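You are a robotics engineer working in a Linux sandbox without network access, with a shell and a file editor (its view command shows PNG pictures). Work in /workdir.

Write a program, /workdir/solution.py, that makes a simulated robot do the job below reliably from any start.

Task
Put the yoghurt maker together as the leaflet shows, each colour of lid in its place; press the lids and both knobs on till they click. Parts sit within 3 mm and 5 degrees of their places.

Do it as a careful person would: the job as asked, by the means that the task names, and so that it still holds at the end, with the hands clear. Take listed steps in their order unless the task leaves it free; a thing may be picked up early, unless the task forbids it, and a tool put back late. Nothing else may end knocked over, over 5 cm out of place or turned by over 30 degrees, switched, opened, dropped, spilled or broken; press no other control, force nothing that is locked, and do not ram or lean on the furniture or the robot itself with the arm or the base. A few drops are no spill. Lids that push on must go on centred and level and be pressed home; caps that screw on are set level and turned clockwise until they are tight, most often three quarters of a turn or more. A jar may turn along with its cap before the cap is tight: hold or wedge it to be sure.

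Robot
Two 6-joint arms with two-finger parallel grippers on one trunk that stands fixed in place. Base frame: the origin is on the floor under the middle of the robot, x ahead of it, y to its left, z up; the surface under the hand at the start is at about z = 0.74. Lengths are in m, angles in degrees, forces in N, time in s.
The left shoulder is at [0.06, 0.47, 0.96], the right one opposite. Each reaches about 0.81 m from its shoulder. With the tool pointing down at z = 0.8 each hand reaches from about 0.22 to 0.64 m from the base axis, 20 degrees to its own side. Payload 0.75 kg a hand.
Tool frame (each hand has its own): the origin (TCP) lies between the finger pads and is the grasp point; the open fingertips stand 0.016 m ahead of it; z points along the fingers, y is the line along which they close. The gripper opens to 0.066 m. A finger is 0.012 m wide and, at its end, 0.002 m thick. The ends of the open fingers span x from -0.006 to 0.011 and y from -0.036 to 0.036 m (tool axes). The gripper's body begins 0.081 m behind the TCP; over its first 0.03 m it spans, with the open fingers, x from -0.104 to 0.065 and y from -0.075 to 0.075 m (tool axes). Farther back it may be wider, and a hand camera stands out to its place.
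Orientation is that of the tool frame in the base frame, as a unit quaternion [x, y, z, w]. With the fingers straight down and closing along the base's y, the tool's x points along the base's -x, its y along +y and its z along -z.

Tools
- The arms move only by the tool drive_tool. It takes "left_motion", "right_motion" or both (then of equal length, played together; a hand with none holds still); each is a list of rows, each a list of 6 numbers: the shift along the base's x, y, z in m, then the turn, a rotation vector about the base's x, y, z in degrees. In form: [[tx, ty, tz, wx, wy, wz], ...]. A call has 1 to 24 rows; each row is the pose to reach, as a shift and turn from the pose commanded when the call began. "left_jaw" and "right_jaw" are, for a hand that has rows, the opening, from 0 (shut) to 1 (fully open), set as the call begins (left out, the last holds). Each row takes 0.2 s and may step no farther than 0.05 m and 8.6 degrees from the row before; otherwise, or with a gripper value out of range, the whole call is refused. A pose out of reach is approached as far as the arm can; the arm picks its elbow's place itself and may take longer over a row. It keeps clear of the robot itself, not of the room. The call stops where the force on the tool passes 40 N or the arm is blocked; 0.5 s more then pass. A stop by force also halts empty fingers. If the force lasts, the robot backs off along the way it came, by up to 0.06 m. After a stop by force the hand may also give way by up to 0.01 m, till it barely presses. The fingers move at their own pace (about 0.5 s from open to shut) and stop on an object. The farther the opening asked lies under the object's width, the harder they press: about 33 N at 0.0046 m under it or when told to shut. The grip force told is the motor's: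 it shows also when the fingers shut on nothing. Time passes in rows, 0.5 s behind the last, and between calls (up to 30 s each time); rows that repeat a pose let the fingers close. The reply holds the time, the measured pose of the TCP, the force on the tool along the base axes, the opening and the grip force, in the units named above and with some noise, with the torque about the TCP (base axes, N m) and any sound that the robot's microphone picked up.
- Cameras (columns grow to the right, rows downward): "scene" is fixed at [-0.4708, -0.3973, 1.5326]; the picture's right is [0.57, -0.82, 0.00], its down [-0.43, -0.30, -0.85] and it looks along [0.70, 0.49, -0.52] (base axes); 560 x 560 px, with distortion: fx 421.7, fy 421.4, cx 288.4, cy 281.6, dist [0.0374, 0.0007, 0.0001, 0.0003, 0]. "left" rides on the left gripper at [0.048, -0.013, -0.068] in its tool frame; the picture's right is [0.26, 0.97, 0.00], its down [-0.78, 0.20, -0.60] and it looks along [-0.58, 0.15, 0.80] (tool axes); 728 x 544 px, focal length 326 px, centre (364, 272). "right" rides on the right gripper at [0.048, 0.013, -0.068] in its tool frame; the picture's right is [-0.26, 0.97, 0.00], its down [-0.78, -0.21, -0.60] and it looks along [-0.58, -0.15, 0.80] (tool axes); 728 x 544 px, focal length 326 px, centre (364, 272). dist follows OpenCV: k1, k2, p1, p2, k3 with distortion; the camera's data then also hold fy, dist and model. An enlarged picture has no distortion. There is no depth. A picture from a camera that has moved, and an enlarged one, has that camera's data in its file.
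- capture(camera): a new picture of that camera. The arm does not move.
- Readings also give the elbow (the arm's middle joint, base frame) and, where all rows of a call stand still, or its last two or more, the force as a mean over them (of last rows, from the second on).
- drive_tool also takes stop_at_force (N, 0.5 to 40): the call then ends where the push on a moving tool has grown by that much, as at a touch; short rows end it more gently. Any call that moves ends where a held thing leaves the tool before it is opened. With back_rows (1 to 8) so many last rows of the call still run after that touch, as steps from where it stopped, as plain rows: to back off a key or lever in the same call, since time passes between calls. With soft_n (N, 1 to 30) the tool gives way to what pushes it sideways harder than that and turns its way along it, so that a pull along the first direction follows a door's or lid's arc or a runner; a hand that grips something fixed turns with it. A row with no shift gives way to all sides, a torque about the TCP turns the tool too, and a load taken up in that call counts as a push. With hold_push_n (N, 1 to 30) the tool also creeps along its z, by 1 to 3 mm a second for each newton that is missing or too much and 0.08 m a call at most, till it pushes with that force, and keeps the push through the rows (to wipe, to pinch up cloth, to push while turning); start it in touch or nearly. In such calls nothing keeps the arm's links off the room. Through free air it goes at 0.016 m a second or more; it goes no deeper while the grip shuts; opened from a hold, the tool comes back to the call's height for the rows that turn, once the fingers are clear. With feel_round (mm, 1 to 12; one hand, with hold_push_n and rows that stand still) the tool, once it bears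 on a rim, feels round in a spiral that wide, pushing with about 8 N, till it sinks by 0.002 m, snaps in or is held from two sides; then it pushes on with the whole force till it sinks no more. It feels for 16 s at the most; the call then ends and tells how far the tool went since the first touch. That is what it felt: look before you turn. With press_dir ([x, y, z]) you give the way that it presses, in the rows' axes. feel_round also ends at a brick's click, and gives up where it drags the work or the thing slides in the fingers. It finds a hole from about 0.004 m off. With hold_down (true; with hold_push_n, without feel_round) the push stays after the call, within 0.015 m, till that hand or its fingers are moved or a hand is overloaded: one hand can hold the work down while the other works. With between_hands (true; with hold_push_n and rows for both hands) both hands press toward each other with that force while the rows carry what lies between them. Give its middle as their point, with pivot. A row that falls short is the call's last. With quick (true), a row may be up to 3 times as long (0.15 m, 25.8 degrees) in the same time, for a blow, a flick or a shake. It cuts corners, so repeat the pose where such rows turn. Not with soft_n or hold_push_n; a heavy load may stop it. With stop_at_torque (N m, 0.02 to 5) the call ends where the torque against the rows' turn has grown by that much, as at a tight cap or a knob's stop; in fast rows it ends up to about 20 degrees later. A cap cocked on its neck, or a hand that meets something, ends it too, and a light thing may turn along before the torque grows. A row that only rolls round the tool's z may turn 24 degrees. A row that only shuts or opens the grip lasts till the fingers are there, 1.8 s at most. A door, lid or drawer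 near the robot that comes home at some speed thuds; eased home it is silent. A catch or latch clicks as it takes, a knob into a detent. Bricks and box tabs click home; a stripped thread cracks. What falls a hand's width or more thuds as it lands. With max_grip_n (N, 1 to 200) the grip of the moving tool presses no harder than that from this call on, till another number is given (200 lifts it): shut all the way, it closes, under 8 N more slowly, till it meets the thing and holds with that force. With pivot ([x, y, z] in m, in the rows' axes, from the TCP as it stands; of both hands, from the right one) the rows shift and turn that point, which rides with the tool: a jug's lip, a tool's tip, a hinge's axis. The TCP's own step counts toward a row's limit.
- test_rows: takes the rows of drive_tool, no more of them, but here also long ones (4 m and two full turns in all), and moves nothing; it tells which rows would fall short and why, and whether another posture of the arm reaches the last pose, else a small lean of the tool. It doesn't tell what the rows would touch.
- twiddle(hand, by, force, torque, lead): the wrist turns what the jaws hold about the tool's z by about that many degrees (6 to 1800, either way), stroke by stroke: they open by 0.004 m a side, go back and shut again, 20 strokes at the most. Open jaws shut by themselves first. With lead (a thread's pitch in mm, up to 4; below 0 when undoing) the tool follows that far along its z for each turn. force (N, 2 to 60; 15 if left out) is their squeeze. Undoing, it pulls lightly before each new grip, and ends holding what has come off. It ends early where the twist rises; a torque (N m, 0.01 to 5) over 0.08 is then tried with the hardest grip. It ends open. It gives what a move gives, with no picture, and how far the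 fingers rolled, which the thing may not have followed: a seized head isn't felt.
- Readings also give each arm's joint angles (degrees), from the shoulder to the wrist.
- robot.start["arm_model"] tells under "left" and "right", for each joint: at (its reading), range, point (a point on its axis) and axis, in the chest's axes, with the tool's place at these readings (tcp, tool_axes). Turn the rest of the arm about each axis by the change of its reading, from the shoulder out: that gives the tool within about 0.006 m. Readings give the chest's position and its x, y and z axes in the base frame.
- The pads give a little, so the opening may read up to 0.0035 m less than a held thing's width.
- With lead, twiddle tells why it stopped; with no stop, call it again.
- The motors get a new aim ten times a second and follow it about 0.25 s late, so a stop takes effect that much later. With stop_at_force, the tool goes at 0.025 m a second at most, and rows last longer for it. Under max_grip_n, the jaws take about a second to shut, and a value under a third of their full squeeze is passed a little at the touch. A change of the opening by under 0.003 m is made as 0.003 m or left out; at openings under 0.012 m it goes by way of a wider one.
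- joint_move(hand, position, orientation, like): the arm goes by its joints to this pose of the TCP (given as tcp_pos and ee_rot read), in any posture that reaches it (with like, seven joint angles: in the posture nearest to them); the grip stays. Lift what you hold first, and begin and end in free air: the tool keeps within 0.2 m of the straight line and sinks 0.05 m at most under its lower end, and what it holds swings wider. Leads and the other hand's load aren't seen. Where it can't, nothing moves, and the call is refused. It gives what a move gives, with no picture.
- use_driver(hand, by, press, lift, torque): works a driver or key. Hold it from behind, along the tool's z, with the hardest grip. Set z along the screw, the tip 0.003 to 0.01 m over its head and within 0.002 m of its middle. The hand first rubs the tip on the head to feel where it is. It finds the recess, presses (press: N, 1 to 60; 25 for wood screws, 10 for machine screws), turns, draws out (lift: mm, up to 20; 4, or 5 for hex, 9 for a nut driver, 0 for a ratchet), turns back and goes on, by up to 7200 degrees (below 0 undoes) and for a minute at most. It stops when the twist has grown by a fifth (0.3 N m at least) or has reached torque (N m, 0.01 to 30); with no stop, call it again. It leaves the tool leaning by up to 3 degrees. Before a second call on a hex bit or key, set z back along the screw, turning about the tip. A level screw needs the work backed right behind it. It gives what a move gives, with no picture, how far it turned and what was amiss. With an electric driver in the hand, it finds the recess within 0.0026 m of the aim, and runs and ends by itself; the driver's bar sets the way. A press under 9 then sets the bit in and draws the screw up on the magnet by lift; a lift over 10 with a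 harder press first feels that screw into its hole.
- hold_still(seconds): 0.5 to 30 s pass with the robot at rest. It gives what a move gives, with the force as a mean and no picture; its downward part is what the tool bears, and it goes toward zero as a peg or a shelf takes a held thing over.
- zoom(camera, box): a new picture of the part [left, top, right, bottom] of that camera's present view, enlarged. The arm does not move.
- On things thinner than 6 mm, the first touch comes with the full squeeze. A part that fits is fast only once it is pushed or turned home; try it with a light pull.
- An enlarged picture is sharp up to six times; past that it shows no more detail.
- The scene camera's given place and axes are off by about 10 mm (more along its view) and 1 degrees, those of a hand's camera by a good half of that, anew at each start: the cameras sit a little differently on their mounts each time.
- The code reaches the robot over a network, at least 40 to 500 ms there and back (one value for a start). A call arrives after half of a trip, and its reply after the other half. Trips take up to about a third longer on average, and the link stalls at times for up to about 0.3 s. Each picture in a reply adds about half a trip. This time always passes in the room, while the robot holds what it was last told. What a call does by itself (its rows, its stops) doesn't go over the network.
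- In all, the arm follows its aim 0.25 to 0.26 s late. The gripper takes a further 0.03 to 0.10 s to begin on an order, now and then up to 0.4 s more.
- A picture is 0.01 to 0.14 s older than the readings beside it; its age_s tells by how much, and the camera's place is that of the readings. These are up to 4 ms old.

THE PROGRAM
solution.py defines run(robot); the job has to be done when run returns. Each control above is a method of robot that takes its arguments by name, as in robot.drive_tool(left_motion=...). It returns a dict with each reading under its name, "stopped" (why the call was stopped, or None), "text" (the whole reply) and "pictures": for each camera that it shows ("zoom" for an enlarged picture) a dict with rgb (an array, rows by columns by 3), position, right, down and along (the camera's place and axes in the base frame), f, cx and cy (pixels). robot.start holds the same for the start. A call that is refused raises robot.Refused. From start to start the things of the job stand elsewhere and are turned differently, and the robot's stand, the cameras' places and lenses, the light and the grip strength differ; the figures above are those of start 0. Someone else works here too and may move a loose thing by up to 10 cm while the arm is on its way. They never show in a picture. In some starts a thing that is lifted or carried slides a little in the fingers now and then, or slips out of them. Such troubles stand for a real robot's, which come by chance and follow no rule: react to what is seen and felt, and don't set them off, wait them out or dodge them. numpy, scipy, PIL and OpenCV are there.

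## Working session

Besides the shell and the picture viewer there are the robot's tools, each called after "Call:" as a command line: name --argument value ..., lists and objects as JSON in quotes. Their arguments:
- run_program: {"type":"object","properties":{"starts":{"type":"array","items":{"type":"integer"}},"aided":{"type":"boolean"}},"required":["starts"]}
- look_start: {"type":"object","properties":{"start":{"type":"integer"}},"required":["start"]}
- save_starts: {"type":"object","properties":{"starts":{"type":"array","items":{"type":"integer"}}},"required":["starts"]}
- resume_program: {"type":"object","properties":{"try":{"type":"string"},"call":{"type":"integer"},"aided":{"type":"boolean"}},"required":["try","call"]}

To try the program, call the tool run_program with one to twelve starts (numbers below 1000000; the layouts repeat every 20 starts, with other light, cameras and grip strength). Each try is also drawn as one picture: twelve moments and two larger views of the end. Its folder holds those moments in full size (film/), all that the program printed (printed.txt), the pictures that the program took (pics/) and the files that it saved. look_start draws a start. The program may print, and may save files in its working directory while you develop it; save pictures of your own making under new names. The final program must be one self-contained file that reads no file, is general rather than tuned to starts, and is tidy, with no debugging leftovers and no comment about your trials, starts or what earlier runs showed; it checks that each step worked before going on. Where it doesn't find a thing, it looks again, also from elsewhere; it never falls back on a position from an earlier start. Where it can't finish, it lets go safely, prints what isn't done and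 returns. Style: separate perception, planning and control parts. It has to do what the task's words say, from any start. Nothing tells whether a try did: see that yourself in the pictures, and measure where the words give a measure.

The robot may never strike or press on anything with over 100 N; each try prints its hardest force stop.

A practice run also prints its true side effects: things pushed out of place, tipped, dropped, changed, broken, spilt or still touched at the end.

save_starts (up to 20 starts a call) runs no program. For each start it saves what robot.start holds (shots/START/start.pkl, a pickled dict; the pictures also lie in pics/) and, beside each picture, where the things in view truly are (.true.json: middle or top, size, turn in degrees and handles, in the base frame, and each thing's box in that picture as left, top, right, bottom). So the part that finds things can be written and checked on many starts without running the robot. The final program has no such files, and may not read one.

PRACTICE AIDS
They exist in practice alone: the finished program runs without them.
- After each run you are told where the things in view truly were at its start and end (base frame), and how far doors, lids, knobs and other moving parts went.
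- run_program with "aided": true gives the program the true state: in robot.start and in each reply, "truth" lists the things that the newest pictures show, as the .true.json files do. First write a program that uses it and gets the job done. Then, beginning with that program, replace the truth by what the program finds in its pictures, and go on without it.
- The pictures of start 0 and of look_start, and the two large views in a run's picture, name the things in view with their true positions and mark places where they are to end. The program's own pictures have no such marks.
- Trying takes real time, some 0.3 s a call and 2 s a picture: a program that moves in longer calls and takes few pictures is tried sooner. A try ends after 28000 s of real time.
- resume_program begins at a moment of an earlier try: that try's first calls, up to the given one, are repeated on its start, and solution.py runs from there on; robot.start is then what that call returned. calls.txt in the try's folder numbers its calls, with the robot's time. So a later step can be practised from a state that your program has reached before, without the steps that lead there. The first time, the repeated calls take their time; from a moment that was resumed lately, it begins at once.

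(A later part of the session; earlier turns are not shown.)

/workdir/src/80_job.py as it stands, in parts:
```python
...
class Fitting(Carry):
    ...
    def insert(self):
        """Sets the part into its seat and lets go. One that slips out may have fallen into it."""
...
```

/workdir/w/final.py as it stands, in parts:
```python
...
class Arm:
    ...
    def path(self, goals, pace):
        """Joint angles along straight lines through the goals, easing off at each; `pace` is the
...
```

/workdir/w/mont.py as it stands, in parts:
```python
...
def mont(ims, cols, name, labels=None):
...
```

View /workdir/runs/027_start110/film.png

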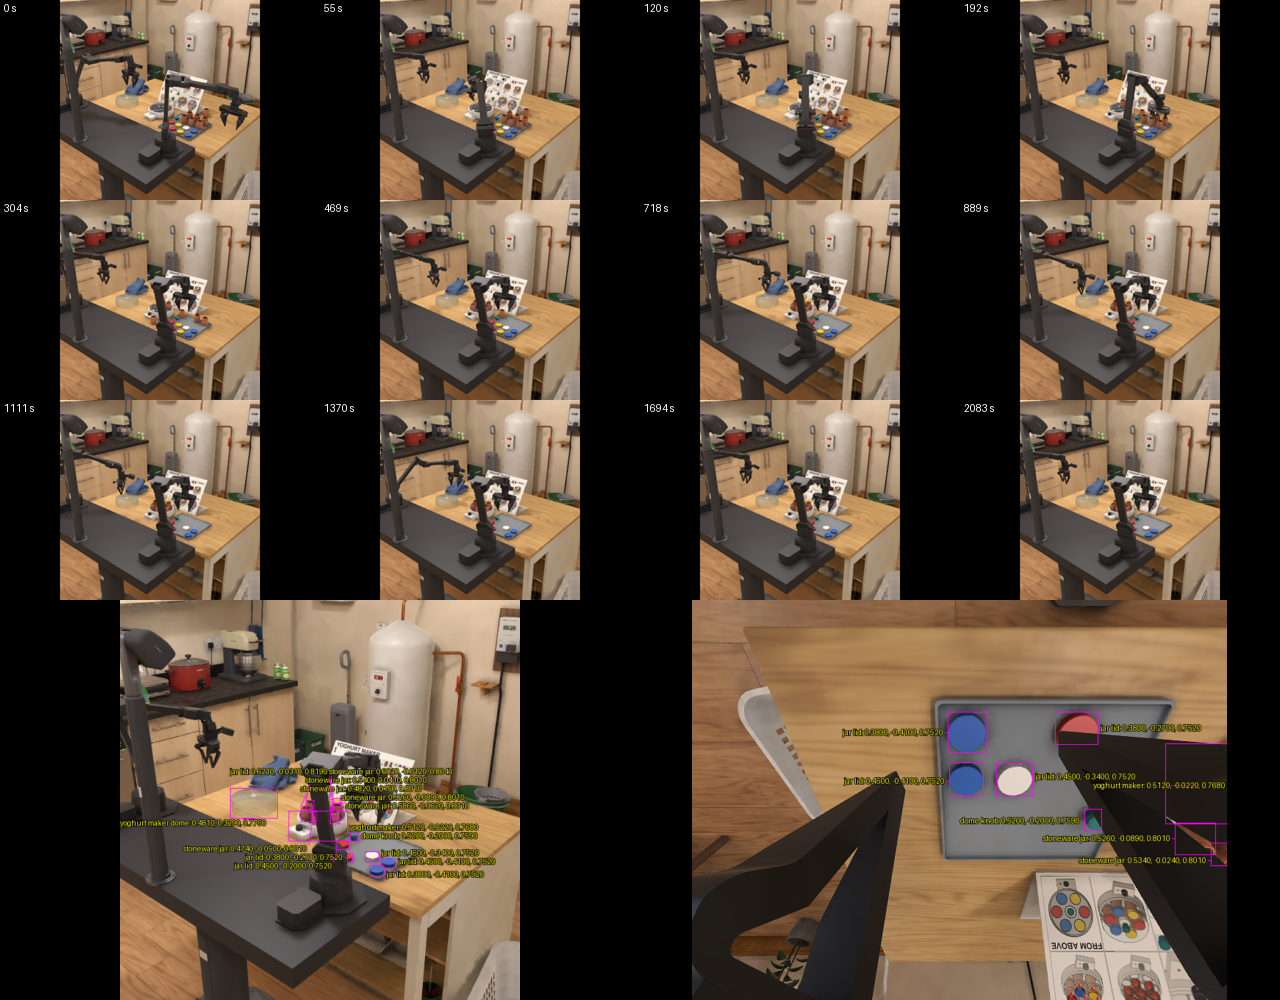

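```bash
cd /workdir; cat src/80_job.py
```

```text
# ---------------------------------------------------------------------------
# Control: fetching and fitting the parts.
# ---------------------------------------------------------------------------

TOUCH = 24      # N; the joints' friction alone can read as two thirds of this


class Slip(Trouble):
    """A part has left the fingers."""


class Rethink(Exception):
    """A part is found lying otherwise than a leg was planned for."""


class Carry:
    """One leg's work for one arm: taking a part and setting it down again."""

    def __init__(self, surveyor, arm, leg):
        self.surveyor, self.world, self.arm, self.leg = surveyor, surveyor.world, arm, leg
        self.part, self.kind = leg.part, leg.part.kind
        self.headroom = 0 if is_upright(leg.part.pose) else TURNING_ROOM

    @property
    def foot(self):
        return (self.arm.pose @ self.arm.held)[:3, 3]

    def holding(self, like, foot):
        return holding(self.arm.held, like, foot)

    def aloft(self, point):
        return np.r_[point[:2], self.world.travel_height() + self.headroom]

    def take(self):
        """Grasps and lifts the part."""
        self.grasp(self.sight_part(), self.part.pose)
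        self.world.loose.remove(self.part)
        if is_upright(self.part.pose):
            self.world.add_spot(self.part.foot)
        self.lift()

    def sight_part(self):
        """Looks at the part from close above; gives the pose in which to grasp it."""
        world, arm, part, kind = self.world, self.arm, self.part, self.kind
        rise = sighting_rise(kind)
        high = max(world.travel_height() + 5 * MM - carry(self.leg.take, PINCH)[2], rise)
        self.surveyor.use(arm)
        self.surveyor.travel(arm, backed(self.leg.take, high), backed(self.leg.take, rise), rest=2,
                             opening=FULL_OPENING)
        view = arm.look()
        fit = fit_loose(view, part, world.screens(part))
        dbg('sighted',fit.support,fit.matched,(fit.pose[:3,3]-part.foot)/MM,fit.pose[2,3]/MM,colour_of(view,kind,fit.pose))
        if not fit.good(0.45, 40) or colour_of(view, kind, fit.pose) != part.colour:
            world.deserted.append(part)
            raise Trouble(f"the {kind.name} has gone from its place")
        if self.surveyor.base_is_gone(view):
            raise Trouble("the base has gone from its place")
        change, part.pose = fit.pose @ inverse(part.pose), fit.pose
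        if length(turn_vector(change[:3, :3])) > 25 * DEG:
            raise Rethink
        return change @ self.leg.take

    def grasp(self, goal, pose):
        """Lowers the open fingers to the goal, and shuts them on the part that has this pose."""
        arm, kind = self.arm, self.kind
        above = backed(goal, kind.height - kind.tips + 6 * MM)
        for _ in range(3):
            arm.move(above, pace=0.015, opening=wide_for(kind))
            dbg('above',(carry(above,PINCH)-carry(arm.pose,PINCH))/MM)
            arm.aim(PINCH, carry(above, PINCH), 2.5 * MM, above)
            arm.move(goal, pace=0.012, stop_at_force=TOUCH)
            dbg('down',(carry(goal,PINCH)-carry(arm.pose,PINCH))/MM)
            arm.settle(goal, PINCH, 1.4 * MM)
            dbg('settled',(carry(goal,PINCH)-carry(arm.pose,PINCH))/MM)
            if length(carry(goal, PINCH) - carry(arm.pose, PINCH)) < 3.5 * MM:
                break
        else:
            self.world.snags.extend(carry(arm.pose, finger_sections(arm.opening)[:, 0].mean(1)))
            raise Trouble(f"something keeps the fingers from the {kind.name}")
        arm.set_opening(0)
        dbg('gripped',arm.opening/MM,arm.reply[arm.side+'_grip_force'])
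        if abs(arm.opening - kind.width) > 4 * MM:
            raise Trouble(f"the fingers missed the {kind.name}")
        arm.held = inverse(arm.pose) @ pose
        arm.held[1, 3] = 0

    def lift(self):
        self.arm.rise(self.arm.held[:3, 3], self.aloft(self.foot)[2])
        self.check_grip()

    def check_grip(self):
        if self.arm.opening < self.kind.width / 2:
            self.arm.held = None
            raise Slip(f"the {self.kind.name} has slipped from the fingers")

    def look_over(self, like, foot, target):
        """Brings the part near this foot, to where the camera sees the target, and measures how
        the part lies in the fingers. Gives the picture, and the part as a screen in it."""
        arm = self.arm
        over = self.holding(like, self.aloft(foot))
        self.surveyor.use(arm)
        self.surveyor.travel(arm, overlook(arm.model, self.world, over, target), rest=2)
        self.check_grip()
        view = arm.look()
        for doubt in (1, 3):
            fit = fit_held(view, self.kind, arm.held, doubt)
            dbg('held',fit.support,fit.matched,difference(inverse(view.tool)@fit.pose,arm.held)/np.repeat([MM,DEG],3),arm.opening/MM)
            if fit.good(0.5 if doubt == 1 else 0.4, 30):
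                arm.held = inverse(view.tool) @ fit.pose
                break
        return view, [(self.kind.shape, view.tool @ arm.held)]

    def relay(self):
        """Sets the part down on the leg's spot."""
        like, spot = self.leg.leave, self.leg.spot
        if self.surveyor.base_is_gone(*self.look_over(like, spot, spot)):
            self.surveyor.find_base_again()
            raise Trouble("the base has gone from its place")
        self.put_down(like, spot)

    def put_down(self, like, spot):
        """Lowers the part till it rests on the spot, with the tool turned much like this."""
        arm = self.arm
        arm.move(self.holding(like, self.aloft(spot)))
        self.check_grip()
        arm.move(self.holding(like, spot + 10 * MM * UP), stop_at_force=TOUCH)
        if self.foot[2] < spot[2] + 20 * MM:
            arm.move(self.holding(like, spot - 1 * MM * UP), pace=0.006)
        for _ in range(2):
            if 1 * MM < self.foot[2] - spot[2] < 10 * MM:
                arm.dip(arm.held[:3, 3], spot[2] - 1 * MM)
        dbg('put',(self.foot-spot)/MM,np.array(arm.reply[arm.side+'_wrist_force']))
        self.check_grip()
        if self.foot[2] > spot[2] + 5 * MM:
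            raise Trouble(f"something is in the way under the {self.kind.name}")
        self.part.pose = resting(arm.pose @ arm.held, np.r_[self.foot[:2], spot[2]])
        self.world.loose.append(self.part)
        self.let_go()

    def let_go(self):
        """Opens the fingers and draws them up clear of everything."""
        arm = self.arm
        arm.held = None
        arm.set_opening(max(wide_for(self.kind), arm.opening))
        arm.rise(PINCH, self.world.travel_height() + 8 * MM)

    def give_up(self):
        """Leaves the hand empty and clear; a part that it still holds is set down first."""
        places = parking_places(self.world, self.leg) if self.arm.held is not None else ()
        for like, spot in islice(places, 4):
            with suppress(Trouble):
                self.lift()
                self.look_over(like, spot, spot)
                self.put_down(like, spot)
            if self.arm.held is None:
                break
        self.let_go()


class Fitting(Carry):
    """A carry that ends with the part home in its seat."""

    PUSHES = (30, 35, 35)       # N, till the part clicks
    NUDGES = [(0, 0, 0)] * 3 + [1.5 * MM * level(angle * DEG) for angle in (0, 180, 90, 270)]

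    def __init__(self, surveyor, arm, leg, seat):
        super().__init__(surveyor, arm, leg)
        self.seat = seat

    def clicked(self):
        return "snap" in self.arm.sounds

    def insert(self):
        """Sets the part into its seat and lets go. One that slips out may have fallen into it."""
        self.arm.sounds = ""
        with suppress(Slip):
            for nudge in self.NUDGES:
                home = self.sight_seat() + nudge
                if self.enter(home) and self.push_home(home):
                    break
                self.lift()
            else:
                raise Trouble(f"the {self.seat.name} does not go in")
        self.seat.filled = True
        self.let_go()

    def sight_seat(self):
        """Looks at the seat past the held part; gives the point for the part's foot."""
        world, seat = self.world, self.seat
        view, screens = self.look_over(self.leg.leave, world.foot_of(seat), world.aim_for(seat))
        if not self.surveyor.track_base(view, screens):
            self.surveyor.find_base_again()
            raise Trouble("the base has gone from its place")
        if tilt_of(self.leg.leave @ self.arm.held) > 8 * DEG:
            raise Trouble(f"the {self.kind.name} has turned in the fingers")
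        if seat.under:
            foot = world.foot_of(seat.under)
            fit = fit_in_play(view, seat.under.kind, foot, screens + world.screens(seat.under))
            dbg('under',fit.support,fit.matched,(fit.pose[:3,3]-foot)/MM)
            if fit.good(0.55, 40):
                return world.foot_of(seat) + flat(fit.pose[:3, 3] - foot)
        return world.foot_of(seat)

    def enter(self, home):
        """Lowers the part into the mouth of its seat, and tells whether it went in."""
        arm, point, mouth = self.arm, self.arm.held[:3, 3], home + self.kind.lead * UP
        slope = arm.model.levers(arm.joints, point)[Arm.SHOULDER[0]]
        top, near, hover = (self.holding(self.leg.leave, place) for place in (
            self.aloft(home), mouth + 15 * MM * UP, mouth + 7 * MM * slope / slope[2]))
        arm.move(top, near)
        self.check_grip()
        for _ in range(4):
            arm.move(hover, pace=0.01)
            if 3.5 * MM < self.foot[2] - mouth[2] < 11 * MM:
                break
        dbg('hover',(self.foot-home)/MM)
        arm.aim(point, mouth, 0.6 * MM, hover)
        dbg('aimed',(self.foot-home)/MM,tilt_of(arm.pose@arm.held)/DEG)
        arm.dip(point, mouth[2] - 5.5 * MM)
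        dbg('dipped',(self.foot-home)/MM,tilt_of(arm.pose@arm.held)/DEG,np.array(arm.reply[arm.side+'_wrist_force']))
        if self.foot[2] > mouth[2] - 3 * MM:
            arm.press(shifted(arm.pose, -2 * MM * UP), point, 6)
            dbg('urged',(self.foot-home)/MM,tilt_of(arm.pose@arm.held)/DEG,np.array(arm.reply[arm.side+'_wrist_force']))
        self.check_grip()
        return self.foot[2] < mouth[2] - 2.5 * MM or self.clicked()

    def push_home(self, home):
        """Presses the part till it clicks, or eases it down; tells whether it is to stay."""
        arm, kind = self.arm, self.kind
        for force in self.PUSHES if kind.clicks else (4, 8):
            off = flat(self.foot - home)
            off = unit(off) * min(length(off), kind.play + 1.2 * MM)
            goal = self.holding(arm.pose, home + off - 1 * MM * UP)
            arm.press(goal, carry(arm.held, kind.tips * UP), force)
            dbg('pressed',force,(self.foot-home)/MM,tilt_of(arm.pose@arm.held)/DEG,np.array(arm.reply[arm.side+'_wrist_force']),arm.opening/MM)
            if self.clicked() if kind.clicks else self.foot[2] < home[2] + 2 * MM:
                return True
        return self.foot[2] < home[2] + 0.45 * kind.lead

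    def confirm(self):
        """Makes sure by sight that the part is home. One that has not clicked or stands proud
        is pressed with the fingertips; one that has missed its seat is fitted anew."""
        world, seat, kind = self.world, self.seat, self.kind
        for force in (*self.PUSHES, None):
            pose = self.surveyor.inspect(self.arm, seat)
            if pose is None:
                break
            if world.sits(seat, pose) and (self.clicked() or not kind.clicks):
                return
            if force is None:
                if not world.sits(seat, pose):
                    break
                print(f"The {seat.name} is in its place, but no click was heard.")
                return
            if kind.clicks and (self.clicked() or world.offset(seat, pose)[2] < kind.lead / 2):
                self.press_top(pose, force)
            else:
                seat.filled = False
                self.grasp_again(pose)
                self.lift()
                self.insert()
        if not self.clicked():
            seat.filled = False
            raise Trouble(f"the {seat.name} is not in its place")

    def press_top(self, pose, force):
        """Presses on the middle of the part with the shut fingers."""
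        arm, rotation = self.arm, self.leg.leave[:3, :3]
        tip, top = lowest_tip(rotation), carry(pose, self.kind.height * UP)
        high, hover, low = (pose_of(place - rotation @ tip, rotation)
                            for place in (self.aloft(top), top + 6 * MM * UP, top - 1 * MM * UP))
        self.surveyor.travel(arm, high, opening=0)
        arm.move(hover, pace=0.01)
        arm.aim(tip, top, 1.5 * MM, hover)
        arm.press(low, tip, force)
        arm.move(high)

    def grasp_again(self, pose):
        """Grasps the part where it is seen on the base."""
        middle = self.kind.tips * UP
        goal = shifted(self.leg.leave, carry(pose, middle) - middle - self.world.foot_of(self.seat))
        high = self.aloft(carry(goal, PINCH)) + 15 * MM * UP
        self.surveyor.travel(self.arm, shifted(goal, high - carry(goal, PINCH)))
        self.grasp(goal, pose)

    def centre_dome(self):
        """Slides the dome by its knob to the middle of the play that it has on the base."""
        world, arm = self.world, self.arm
        for _ in range(5):
            pose = self.surveyor.inspect(arm, world.dome)
            if pose is None or length(flat(world.offset(world.dome, pose))) < 1.5 * MM:
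                return
            home = world.foot_of(self.seat)
            dbg('NOTE centring',world.offset(world.dome,pose)/MM)
            self.grasp_again(standing(home + flat(world.offset(world.dome, pose))))
            arm.settle(self.holding(arm.pose, home), arm.held[:3, 3], 0.6 * MM)
            self.let_go()


class Assembler:
    """Brings the parts to their seats, one at a time and in the leaflet's order."""

    LEGS = 7
    SETBACKS = 7        # in a row

    def __init__(self, robot):
        self.world = World()
        self.surveyor = Surveyor(robot, self.world)
        self.arms = {arm.model: arm for arm in self.surveyor.arms}
        self.last_taken = []    # where the last part was to be taken

    def assemble(self):
        self.surveyor.read_leaflet(self.surveyor.calibrate())
        self.surveyor.find_box()
        self.surveyor.survey()
        self.work()

    def work(self):
        setbacks = 0
        while empty := self.world.next_seats():
            try:
                if setbacks:
                    self.surveyor.find_base_again()
                    self.surveyor.survey(*self.last_taken)
                self.fill(next_seat(self.arms, self.world, empty))
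                setbacks = 0
            except Trouble as trouble:
                dbg('TROUBLE',trouble)
                setbacks += 1
                if setbacks > self.SETBACKS:
                    raise Failure(str(trouble)) from trouble
                print(f"Looking again: {trouble}.")

    def fill(self, seat):
        """Brings a part to the seat, by way of the table where one grasp will not do."""
        for _ in range(self.LEGS):
            leg = righting_leg(self.arms, self.world) or plan_leg(self.arms, self.world, seat)
            if leg is None:
                break
            self.last_taken = [leg.part.foot]
            job = Fitting(self.surveyor, self.arms[leg.model], leg, seat)
            dbg('=====',seat.name,seat.colour,job.arm.side,'tilt',TILTS[leg.tilt]/DEG if leg.tilt is not None else 'TURN','from',leg.part.foot/MM,'spot',leg.spot)
            try:
                job.take()
                if leg.spot is not None:
                    job.relay()
                    continue
                job.insert()
                job.confirm()
                if seat is self.world.handle:
                    job.centre_dome()
                return
            except Rethink:
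                job.give_up()
            except (Trouble, Failure):
                job.give_up()
                raise
        raise Trouble(f"no way was found to fit the {seat.name}")

    def withdraw(self):
        """Takes both hands away from the work."""
        for arm in self.surveyor.nearest_first():
            with suppress(Trouble):
                self.surveyor.rest(arm)


def run(robot):
    assembler = Assembler(robot)
    try:
        assembler.assemble()
        print("The yoghurt maker is put together.")
    except (Trouble, Failure) as mishap:
        left = ", ".join(seat.name for seat in assembler.world.seats if not seat.filled)
        print(f"Stopped: {mishap}. Not fitted: {left}.")
    assembler.withdraw()
```

```bash
cd /workdir && cat src/60_arm.py; awk '$2>430 && $2<720' runs/027_start110/calls.txt | awk '{printf "%s:%s%s ", $1,$2,($4=="capture"?"c":($4=="drive_tool"?"":$4))}'
```

```text
# ---------------------------------------------------------------------------
# Control: one arm, moved by true poses.
# ---------------------------------------------------------------------------


class Failure(Exception):
    """A step that cannot be done."""


class Trouble(Exception):
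    """Things are not as they were last seen, or a move has gone amiss."""


class Arm:
    """Moves a hand along true poses, making up for the friction in its soft joints."""

    # A joint sticks while its command lies within SLACK of where it is, less SAG.
    SLACK = np.array([0.25, 0.65, 0.5, 0.2, 0.2, 0.2]) * DEG
    SAG = np.array([0, 1.0, 0.6, 0, 0, 0]) * DEG
    STIFFNESS = np.array([77, 260, 280, 55, 76, 50])    # N m a radian
    SHOULDER, WRIST = [1], [3, 4]
    MOST_ROWS = 24

    def __init__(self, robot, side):
        self.robot, self.side = robot, side
        self.model = ArmModel(robot.start, side)
        self.slack = np.zeros(6)
        self.fingers_known = False
        self.sounds = ""
        self.held = None        # the pose, in the tool's frame, of the part between the fingers
        self.note(robot.start)

    def note(self, reply):
        self.reply = reply
        self.sounds += str(reply.get("heard", ""))
        self.opening = reply[f"{self.side}_opening"]
        self.joints = self.model.chain.solve(
            tool_reading(reply, self.side), np.radians(reply[f"{self.side}_joint angles"])[JOINTS])

    @property
    def pose(self):
        return self.model.tool(self.joints)

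    def call(self, rows, opening=None, **options):
        """One call of drive_tool; the rows are twists in m and radians."""
        if opening is not None:
            options[f"{self.side}_jaw"] = float(np.clip(opening / FULL_OPENING, 0, 1))
        options[f"{self.side}_motion"] = (np.array(rows) / np.repeat([1, DEG], 3)).tolist()
        try:
            self.note(self.robot.drive_tool(**options))
        except self.robot.Refused as refusal:
            raise Trouble(f"a move of the {self.side} arm was refused ({refusal})") from refusal

    def drive(self, path, torques=0.0, **options):
        """Drives through joint angles, one set a row, with the torques on top. A joint that is to
        stand still is told the middle of its slack. Tells whether the arm was not stopped."""
        joints, slack, commands = self.joints, self.slack, []
        for target in path:
            step, joints = target - joints, target
            slack = np.clip(slack + 4 * step, -self.SLACK, self.SLACK) * (np.abs(step) > 1e-5)
            commands.append(joints - self.SAG + slack)
        forward = self.model.chain.forward
        self.call(difference(forward(np.array(commands) + torques / self.STIFFNESS),
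                             forward(self.joints - self.SAG + self.slack)), **options)
        self.slack = np.clip(slack + joints - self.joints, -self.SLACK, self.SLACK) * (slack != 0)
        return not self.reply["stopped"]

    def path(self, goals, pace):
        """Joint angles along straight lines through the goals, easing off at each; `pace` is the
        longest step of a row. A wide turn follows the joints, lest one run into its stop."""
        model, path, start = self.model, [self.joints], self.pose
        for goal in goals:
            shift, angle = map(length, np.split(difference(goal, start), 2))
            if wide := angle > 70 * DEG and model.reaches(goal[None])[0]:
                first, swing = path[-1], model.posture(goal[None])[0] - path[-1]
                angle = 0.8 * np.abs(swing).sum()
            count = int(1.5 * max(shift / pace, angle / (6 * DEG))) + 1
            for share in np.arange(1, count + 1) / count:
                eased = share ** 2 * (3 - 2 * share)
                pose = between(start, goal, eased)
                if wide:
                    pose[:3, :3] = model.tool(first + eased * swing)[:3, :3]
                path.append(model.joints_for(pose, path[-1]))
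            start = goal
        return path[1:]

    def move(self, *goals, pace=0.03, rest=0, **options):
        """Moves through the goals, and waits `rest` rows. Tells whether it was not stopped."""
        path = self.path(goals, pace)
        path, stalls = np.array(path + path[-1:] * rest), 0
        while len(path):
            rows = np.array_split(path, -(-len(path) // self.MOST_ROWS))[0]
            if not self.drive(rows, **options):
                return False
            gaps = np.linalg.norm((self.model.tool(rows) - self.pose)[:, :3, 3], axis=1)
            short = "out of reach" in self.reply["text"] and gaps[-1] > 15 * MM
            stalls += short
            if stalls > 3:
                raise Trouble(f"the {self.side} arm falls short of its way")
            path = path[gaps.argmin() if short else len(rows):]
        return True

    def rise(self, point, height):
        """Goes straight up until a point of the tool is at this height, unless it is there."""
        missing = height - carry(self.pose, point)[2]
        if missing > 3 * MM:
            self.move(shifted(self.pose, missing * UP))

    def turned(self, which, point, target):
        """Joint angles, changed in these joints alone, that bring a point of the tool to the
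        target; with a single joint, to its height."""
        joints, axes = self.joints.copy(), slice(3 - len(which), 3)
        for _ in range(2):
            miss = target - carry(self.model.tool(joints), point)
            joints[which] += np.linalg.solve(self.model.levers(joints, point)[which, axes].T,
                                             miss[axes])
        return joints

    def dip(self, point, height):
        """Brings a point of the tool to this height by the shoulder alone, whose arc is true
        however the other joints stick."""
        self.drive(np.linspace(self.joints, self.turned(self.SHOULDER, point, height * UP), 3)[1:])

    def aim(self, point, target, within, fallback):
        """Turns the wrist till a dip would bring the point to the target. Where the wrist alone
        cannot do it, the whole arm first goes to the pose `fallback`."""
        for allowed in np.linspace(within, within + 0.7 * MM, 14):
            low = self.turned(self.SHOULDER, point, target)
            if length(carry(self.model.tool(low), point) - target) < allowed:
                return True
            joints = self.turned(self.SHOULDER + self.WRIST, point, target)
            joints[self.SHOULDER] = self.joints[self.SHOULDER]
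            if np.abs(joints - self.joints).max() < 1.5 * DEG:
                self.drive([joints])
            else:
                self.move(fallback, pace=0.01)
        return False

    def settle(self, goal, point, within):
        """Nudges till a point of the tool is where the goal has it, and tells whether it is."""
        target = carry(goal, point)
        for _ in range(4):
            if not self.aim(point, target, within, goal):
                break
            high = carry(self.pose, point)[2] - target[2]
            if abs(high) > within:
                self.dip(point, target[2])
                if carry(self.pose, point)[2] - target[2] > max(0.8 * high, 3.5 * MM):
                    break
            if np.abs(carry(self.pose, point) - target).max() < within:
                return True
        return False

    def press(self, goal, point, force):
        """Goes to the goal, pushes straight down at a point of the tool, and lets up again.
        A command that merely lay deeper would push outward as much as down."""
        path = self.path([goal], 0.006)
        shares = [0] * len(path) + [0.2, 0.4, 0.6, 0.8, 1, 1, 1, 1, 0.6, 0.3, 0]
        torques = np.outer(shares, self.model.levers(path[-1], point) @ (-force * UP))
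        self.drive(path + path[-1:] * (len(shares) - len(path)), torques)

    def set_opening(self, opening):
        self.call(np.zeros((1, 6)), opening)

    def picture(self):
        """A new picture of the hand's camera, and the joint angles at which it was taken."""
        picture = self.robot.capture(camera=self.side)["pictures"][self.side]
        reading = camera_reading(picture) @ inverse(self.model.mount)
        return picture, self.model.chain.solve(reading, self.joints)

    def view(self, picture, joints):
        view = View(picture, self.model.tool(joints), self.model.lens())
        view.covered = finger_mask(view, self.opening, 4 if self.fingers_known else 25)
        return view

    def look(self):
        return self.view(*self.picture())


277:430.2 278:431.0 279:433.8 280:433.9c 281:437.2 282:437.3c 283:440.6 284:440.7c 285:442.9 286:443.0c 287:445.1 288:445.2c 289:447.5 290:447.5c 291:449.8 292:449.9c 293:452.2 294:452.2c 295:454.8 296:454.9c 297:456.2 298:461.0 299:461.1c 300:464.0 301:464.1c 302:466.4 303:466.4c 304:468.9 305:469.1c 306:471.4 307:471.5c 308:474.1 309:474.2c 310:482.2 311:486.1 312:486.1c 313:488.0 314:489.9 315:490.7 316:491.7 317:492.7 318:493.6 319:494.4 320:495.4 321:496.9 322:498.7 323:501.1 324:501.2c 325:503.3 326:504.3 327:505.3 328:508.5 329:509.5 330:510.7 331:511.9 332:512.0c 333:517.0 334:517.1c 335:518.9 336:520.2 337:521.1 338:521.9 339:522.9 340:523.9 341:525.4 342:527.2 343:529.4 344:529.5c 345:531.2 346:536.1 347:537.3 348:538.3 349:539.3 350:541.1 351:542.9 352:547.0 353:552.2 354:552.3c 355:554.1 356:555.5 357:556.5 358:558.0 359:559.8 360:562.6 361:562.7c 362:565.4 363:566.1 364:566.9 365:567.7 366:568.7 367:572.8 368:576.2 369:579.9 370:581.1 371:582.3 372:584.1 373:584.2c 374:586.9 375:587.0c 376:590.6 377:590.7c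 378:595.4 379:595.5c 380:597.5 381:599.7 382:599.8c 383:602.9 384:603.0c 385:605.5 386:605.6c 387:607.9 388:608.0c 389:610.6 390:610.7c 391:613.0 392:613.1c 393:615.9 394:616.0c 395:617.3 396:620.3 397:620.4c 398:621.9 399:622.0c 400:624.2 401:624.3c 402:626.4 403:626.5c 404:628.8 405:628.9c 406:631.1 407:631.2c 408:633.5 409:633.6c 410:636.0 411:636.1c 412:646.7 413:646.8c 414:648.5 415:648.5c 416:650.8 417:650.9c 418:653.2 419:653.2c 420:655.5 421:655.6c 422:657.9 423:657.9c 424:660.2 425:660.3c 426:663.2 427:663.2c 428:665.7 429:665.8c 430:668.3 431:668.4c 432:671.0 433:671.1c 434:675.0 435:675.0c 436:676.4 437:681.0 438:681.1c 439:683.8 440:683.8c 441:685.9 442:686.0c 443:688.5 444:688.6c 445:690.8 446:690.9c 447:693.0 448:693.1c 449:695.5 450:695.6c 451:698.3 452:698.4c 453:701.0 454:701.1c 455:718.3 
```

```bash
cd /workdir && cat > w/pics.py <<'E'
import sys, glob, numpy as np
from PIL import Image
sys.path.insert(0,'w')
from mont import mont
run=sys.argv[1]; cols=int(sys.argv[2]); calls=sys.argv[3:]
ims=[];lab=[]
for c in calls:
    p=glob.glob(f'runs/{run}/pics/{int(c):03d}_*.png')[0]
    ims.append(np.array(Image.open(p).convert('RGB')));lab.append(p.split('/')[-1])
mont(ims,cols,'w/a.png',lab)
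E
rm -f w/a.png; python w/pics.py 027_start110 3 324 332 344 354 361 373; cat src/70_survey.py
```

```text
# ---------------------------------------------------------------------------
# Control: looking round.
# ---------------------------------------------------------------------------


class Surveyor:
    """Moves the hands' cameras about to learn the arms' errors and where things are."""

    # Distance, swing, slant and roll of the views of the base from which an arm is calibrated.
    TOUR = [(0.28, 0, 25, 0), (0.24, 25, 35, -15), (0.20, 20, 15, 20), (0.18, 0, 5, 0),
            (0.20, -25, 20, -15), (0.22, -20, 45, 20), (0.20, 5, 48, -5), (0.17, 0, 28, 0)]
    # The points of the table at which each camera is aimed to see all that its arm can reach.
    AIMS = {"left": [(0.46, 0.08), (0.34, 0.16), (0.42, 0.34), (0.56, 0.30)],
            "right": [(0.33, -0.08), (0.48, -0.12), (0.62, -0.18), (0.66, -0.33), (0.48, -0.29),
                      (0.33, -0.26)]}
    OUTSKIRTS = {"left": [(0.66, 0.38), (0.50, 0.50), (0.30, 0.42)],
                 "right": [(0.36, -0.45), (0.55, -0.48), (0.76, -0.42), (0.72, -0.20)]}
    # Swing, slant and distance of each round of such views, and the least worth of a find.
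    ROUNDS = [(0, 20, 0.28, 0.45), (25, 10, 0.24, 0.45), (-25, 30, 0.3, 0.38)]

    def __init__(self, robot, world):
        self.robot, self.world = robot, world
        self.arms = [Arm(robot, side) for side in ("left", "right")]
        self.calibration = Calibration(arm.model for arm in self.arms)
        self.active = None

    def use(self, arm):
        """Gives the table to this arm."""
        if self.active not in (None, arm):
            self.rest(self.active)
        self.active = arm

    def nearest_first(self):
        return sorted(self.arms, key=lambda arm: arm is not self.active)

    def travel(self, arm, goal, *onward, **options):
        """Takes a hand over the table to the goal, and straight on from there."""
        corners = route(arm.model, self.world, arm.pose, goal)
        return arm.move(*corners, *onward, pace=0.042, **options)

    def rest(self, arm):
        self.travel(arm, rest_pose(arm.model))

    def look_from(self, arm, pose):
        """A picture and its joint angles, or None if there is no pose or the hand is not free."""
        if pose is None or arm.held is not None:
            return None
        self.use(arm)
        self.travel(arm, pose, rest=2, opening=FULL_OPENING)
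        return arm.picture()

    def look_at(self, arm, target, distance, *angles):
        return self.look_from(arm, viewpoint(arm.model, self.world, target, distance, *angles))

    def calibrate(self):
        """Learns both arms' errors from the base; gives the pictures that were taken."""
        for arm in self.arms:
            self.rest(arm)
            self.learn_fingers(arm)
        shots = [(arm, shot) for arm in self.arms for shot in self.tour(arm)]
        return [arm.view(*shot) for arm, shot in shots]

    def read_leaflet(self, views):
        """Finds the leaflet behind the base and reads from it where each colour of lid goes;
        takes more pictures where these do not show it."""
        world = self.world
        for arm, swing in product(self.nearest_first(), (0, 20, -20)):
            fit = find_leaflet(views, flat(world.base[:3, 3]) + [0.16, 0, TABLE])
            dbg('leaflet',fit.support,fit.matched,fit.pose[:3,3]/MM,bearing(fit.pose[:3,0])/DEG)
            if fit.good(0.4, 100):
                world.leaflet = fit.pose
                if colours := read_plan(views, fit.pose):
                    for seat, colour in zip(world.lids, colours):
                        seat.colour = colour
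                    return
            shots = [self.look_at(arm, carry(world.leaflet, PLAN_CENTRE), distance, swing * DEG,
                                  45 * DEG) for distance in (0.28, 0.22)]
            views = views + [arm.view(*shot) for shot in shots if shot]
        raise Failure("the leaflet could not be read")

    def find_box(self):
        """Settles which of the bowl's six like sides bears the control box."""
        for sixth in (0, 0, 1, -1, 2, -2, 3):
            base = self.world.base @ standing(0, sixth * 60 * DEG)
            for arm in self.arms[::-1]:
                shot = self.look_at(arm, carry(base, SHAFT), 0.18, 0, 30 * DEG)
                if shot and shows_box(arm.view(*shot), base):
                    self.world.base = base
                    return
        raise Failure("the control box was not found")

    def track_base(self, view, screens=(), without=None):
        """Follows a small move of the base, and tells whether the picture showed it."""
        fit = fit_base(view, self.world.maker(without), self.world.base, screens)
        dbg('base',fit.support,fit.matched,difference(fit.pose,self.world.base)/np.repeat([MM,DEG],3))
        if fit.good(0.4, 60):
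            self.world.base = on_table(fit.pose)
        return fit.good(0.4, 60)

    def base_is_gone(self, view, screens=()):
        """Whether a picture that was taken for another end shows the base's place without it."""
        world = self.world
        screens = [*screens, *((part.kind.shape, part.pose) for part in world.loose)]
        fit = fit_base(view, world.maker(), world.base, screens)
        dbg('mind',fit.support,fit.matched)
        return fit.refuted()

    def find_base_again(self):
        world = self.world
        for distance, swing in ((0.26, 0), (0.32, 20), (0.32, -20)):
            for arm in self.nearest_first():
                shot = self.look_at(arm, world.base[:3, 3] + 0.04 * UP, distance, swing * DEG)
                if shot is None:
                    continue
                view = arm.view(*shot)
                if self.track_base(view):
                    return
                fit = find_base(view, world.maker(), (2 * MM, 0.5 * DEG))
                if fit and fit.good(0.45, 200):
                    world.base = on_table(fit.pose)
                    return self.find_box()
        raise Failure("the base was not found again")

    def inspect(self, arm, seat):
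        """The pose of the part that lies in or on this seat, or None if no picture shows one."""
        world, sightings = self.world, []
        stances = [overlook(arm.model, world, arm.pose, world.aim_for(seat))] + [
            viewpoint(arm.model, world, world.foot_of(seat), 0.18, swing * DEG, slant * DEG)
            for swing, slant in ((0, 35), (25, 20), (-25, 20))]
        for stance in (stance for stance in stances if stance is not None):
            self.travel(arm, stance, rest=2, opening=FULL_OPENING)
            view = arm.look()
            self.track_base(view, without=seat)
            screens = world.screens(seat)
            for method in (fit_seated, fit_perched):
                fit = method(view, seat.kind, world.foot_of(seat), screens)
                colour = colour_of(view, seat.kind, fit.pose, screens)
                dbg('seated' if method is fit_seated else 'perched',arm.sounds,fit.support,fit.matched,world.offset(seat,fit.pose)/MM,tilt_of(fit.pose)/DEG,colour,world.sits(seat,fit.pose))
                if fit.good(0.5, 20) and colour == seat.colour:
                    if world.sits(seat, fit.pose):
                        return fit.pose
                    sightings.append(fit)
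        return max(sightings, key=lambda fit: fit.support).pose if sightings else None

    def survey(self, *hints):
        """Finds the loose parts and the bare spots of the table, with a closer eye on the hinted
        points; looks again, from other angles and farther out, while a part is missing."""
        world, views = self.world, []
        for swing, slant, distance, least in self.ROUNDS:
            farther_out = bool(views)
            for arm in self.nearest_first():
                aims = [hint[:2] for hint in hints] + self.AIMS[arm.side]
                if farther_out:
                    aims += self.OUTSKIRTS[arm.side]
                shots = [self.look_at(arm, np.r_[aim, TRAY], distance, swing * DEG, slant * DEG)
                         for aim in aims]
                shots.append(self.look_from(arm, rest_pose(arm.model, -10 * DEG)))
                views += [arm.view(*shot) for shot in shots if shot]
            world.loose = find_parts(views, world.wanted(), world.is_free, world.deserted, least)
            jars = sum(part.kind is JAR for part in world.loose)
            if missing := sum(kind is JAR for kind, _ in world.wanted()) - jars:
                fallen = find_fallen(views, JAR, world.may_hold_jar, world.screens())
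                world.loose += fallen[:missing]
            if len(world.loose) == len(world.wanted()):
                break
        if not world.spots:
            feet = [part.foot for part in world.loose] + [world.foot_of(world.timer)]
            world.spots = bare_spots(views, feet)
            dbg('spots',len(world.spots))

    def learn_fingers(self, arm):
        lens, fit = find_fingers(self.robot.start["pictures"][arm.side], arm.model.mount)
        if not fit.good(0.8) or arm.opening < FULL_OPENING - 1 * MM:
            arm.set_opening(FULL_OPENING)
            lens, fit = find_fingers(arm.picture()[0], arm.model.mount)
        if fit.good(0.7):
            self.calibration.add_fingers(arm.model, lens, fit)
            arm.fingers_known = True

    def tour(self, arm):
        """Looks at the base from all sides; gives the pictures that showed it."""
        shots = []
        for aim in self.AIMS[arm.side] if self.world.base is None else ():
            shot = self.look_at(arm, np.r_[aim, TABLE], 0.32)
            if shot and self.sight_base(arm, *shot):
                shots.append(shot)
                break
        if self.world.base is None:
            raise Failure("the base was not found")
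        for distance, *angles in self.TOUR * 2:
            shot = self.look_at(arm, self.world.base[:3, 3] + 0.04 * UP, distance,
                                *np.radians(angles))
            if shot and self.sight_base(arm, *shot):
                shots.append(shot)
            if len(shots) >= len(self.TOUR):
                break
        if len(shots) < 4:
            raise Failure(f"the {arm.side} camera does not make out the base")
        return shots

    def sight_base(self, arm, picture, joints):
        """Adds a picture of the base to the calibration, and tells whether it showed it."""
        view, calibration, fit = arm.view(picture, joints), self.calibration, None
        if calibration.stands:
            base = calibration.base()
            twists = np.hstack([1.5 * calibration.doubts(arm.model, joints),
                                freedom(view.eye, base[:3, 3], [1 * MM] * 3, [0.3 * DEG] * 3)])
            fit = EdgeFitter(view, EMPTY_BASE, base, twists).fit(3, 500)
            dbg('sight',arm.side,fit.support,fit.matched,fit.strain,difference(fit.pose,base)/np.repeat([MM,DEG],3))
        if fit is None or not fit.good(0.5, 300):
            learnt = sum(sighting[0] is arm.model for sighting in calibration.sightings) > 1
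            fit = find_base(view, EMPTY_BASE, (3 * MM, 1 * DEG) if learnt else (10 * MM, 4 * DEG))
            dbg('find_base',fit and (fit.support,fit.matched,fit.pose[:3,3]))
            if fit is None or not fit.good(0.5, 300):
                return False
            if learnt or not calibration.stands:
                calibration.add_stand(fit.pose)
        calibration.add_sighting(arm.model, joints, view, fit)
        self.world.base = calibration.base()
        self.world.leaflet = pose_of(self.world.base[:3, 3] + [0.11, 0, 0], LEAFLET_LEAN)
        return True

Traceback (most recent call last):
  File "/workdir/w/pics.py", line 8, in <module>
    p=glob.glob(f'runs/{run}/pics/{int(c):03d}_*.png')[0]
      ~~~~~~~~~~~~~~~~~~~~~~~~~~~~~~~~~~~~~~~~~~~~~~~~^^^
IndexError: list index out of range
```

View /workdir/w/a.png

```text
The path /workdir/w/a.png does not exist. Please provide a valid path.
```

```bash
cd /workdir && ls runs/027_start110/pics | grep png | sort -n | awk -F_ '$1>200 && $1<470' | tr '\n' ' '; sed -n 320,376p runs/027_start110/calls.txt | tr '\n' ';'
```

```text
203_right.png 205_right.png 216_right.png 225_left.png 239_left.png 255_left.png 258_right.png 269_right.png 288_right.png 291_right.png 298_right.png 312_right.png 314_right.png 318_right.png 320_right.png 322_right.png 324_right.png 327_right.png 329_right.png 331_right.png 333_right.png 335_right.png 338_left.png 340_left.png 342_left.png 345_left.png 347_left.png 349_left.png 352_right.png 365_right.png 373_right.png 375_right.png 386_right.png 397_left.png 404_left.png 417_left.png 419_left.png 421_left.png 423_left.png 426_left.png 428_left.png 430_left.png 432_left.png 434_left.png 437_left.png 439_left.png 442_right.png 444_right.png 446_right.png 448_right.png 450_right.png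 452_right.png 454_right.png 456_right.png 459_right.png 461_right.png 463_right.png 465_right.png 467_right.png 469_right.png 320 495.4 s drive_tool;321 496.9 s drive_tool;322 498.7 s drive_tool;323 501.1 s drive_tool;324 501.2 s capture;325 503.3 s drive_tool;326 504.3 s drive_tool;327 505.3 s drive_tool;328 508.5 s drive_tool;329 509.5 s drive_tool;330 510.7 s drive_tool;331 511.9 s drive_tool;332 512.0 s capture;333 517.0 s drive_tool;334 517.1 s capture;335 518.9 s drive_tool;336 520.2 s drive_tool;337 521.1 s drive_tool;338 521.9 s drive_tool;339 522.9 s drive_tool;340 523.9 s drive_tool;341 525.4 s drive_tool;342 527.2 s drive_tool;343 529.4 s drive_tool;344 529.5 s capture;345 531.2 s drive_tool;346 536.1 s drive_tool;347 537.3 s drive_tool;348 538.3 s drive_tool;349 539.3 s drive_tool;350 541.1 s drive_tool;351 542.9 s drive_tool;352 547.0 s drive_tool;353 552.2 s drive_tool;354 552.3 s capture;355 554.1 s drive_tool;356 555.5 s drive_tool;357 556.5 s drive_tool;358 558.0 s drive_tool;359 559.8 s drive_tool;360 562.6 s drive_tool;361 562.7 s capture;362 565.4 s drive_tool;363 566.1 s drive_tool;364 566.9 s drive_tool;365 567.7 s drive_tool;366 568.7 s drive_tool;367 572.8 s drive_tool;368 576.2 s drive_tool;369 579.9 s drive_tool;370 581.1 s drive_tool;371 582.3 s drive_tool;372 584.1 s drive_tool;373 584.2 s capture;374 586.9 s drive_tool;375 587.0 s capture;376 590.6 s drive_tool;
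```

```bash
cd /workdir && cat > w/pics.py <<'E'
import sys, glob, numpy as np
from PIL import Image
sys.path.insert(0,'w')
from mont import mont
def table(run):
    caps=[int(l.split()[0]) for l in open(f'runs/{run}/calls.txt') if 'capture' in l]
    ps=sorted(glob.glob(f'runs/{run}/pics/*.png'), key=lambda n:int(n.split('/')[-1].split('_')[0]))
    ps=[p for p in ps if not p.split('/')[-1].startswith('000')]
    return caps, ps
if __name__=='__main__':
    run=sys.argv[1]; cols=int(sys.argv[2]); calls=sys.argv[3:]
    caps,ps=table(run); print(len(caps),len(ps))
    m=dict(zip(caps,ps))
    ims=[];lab=[]
    for c in calls:
        p=m[int(c)]
        ims.append(np.array(Image.open(p).convert('RGB')));lab.append(c+' '+p.split('/')[-1])
    mont(ims,cols,'w/a.png',lab)
E
rm -f w/a.png; python w/pics.py 027_start110 3 324 332 344 354 361 373
```

```text
487 487
```

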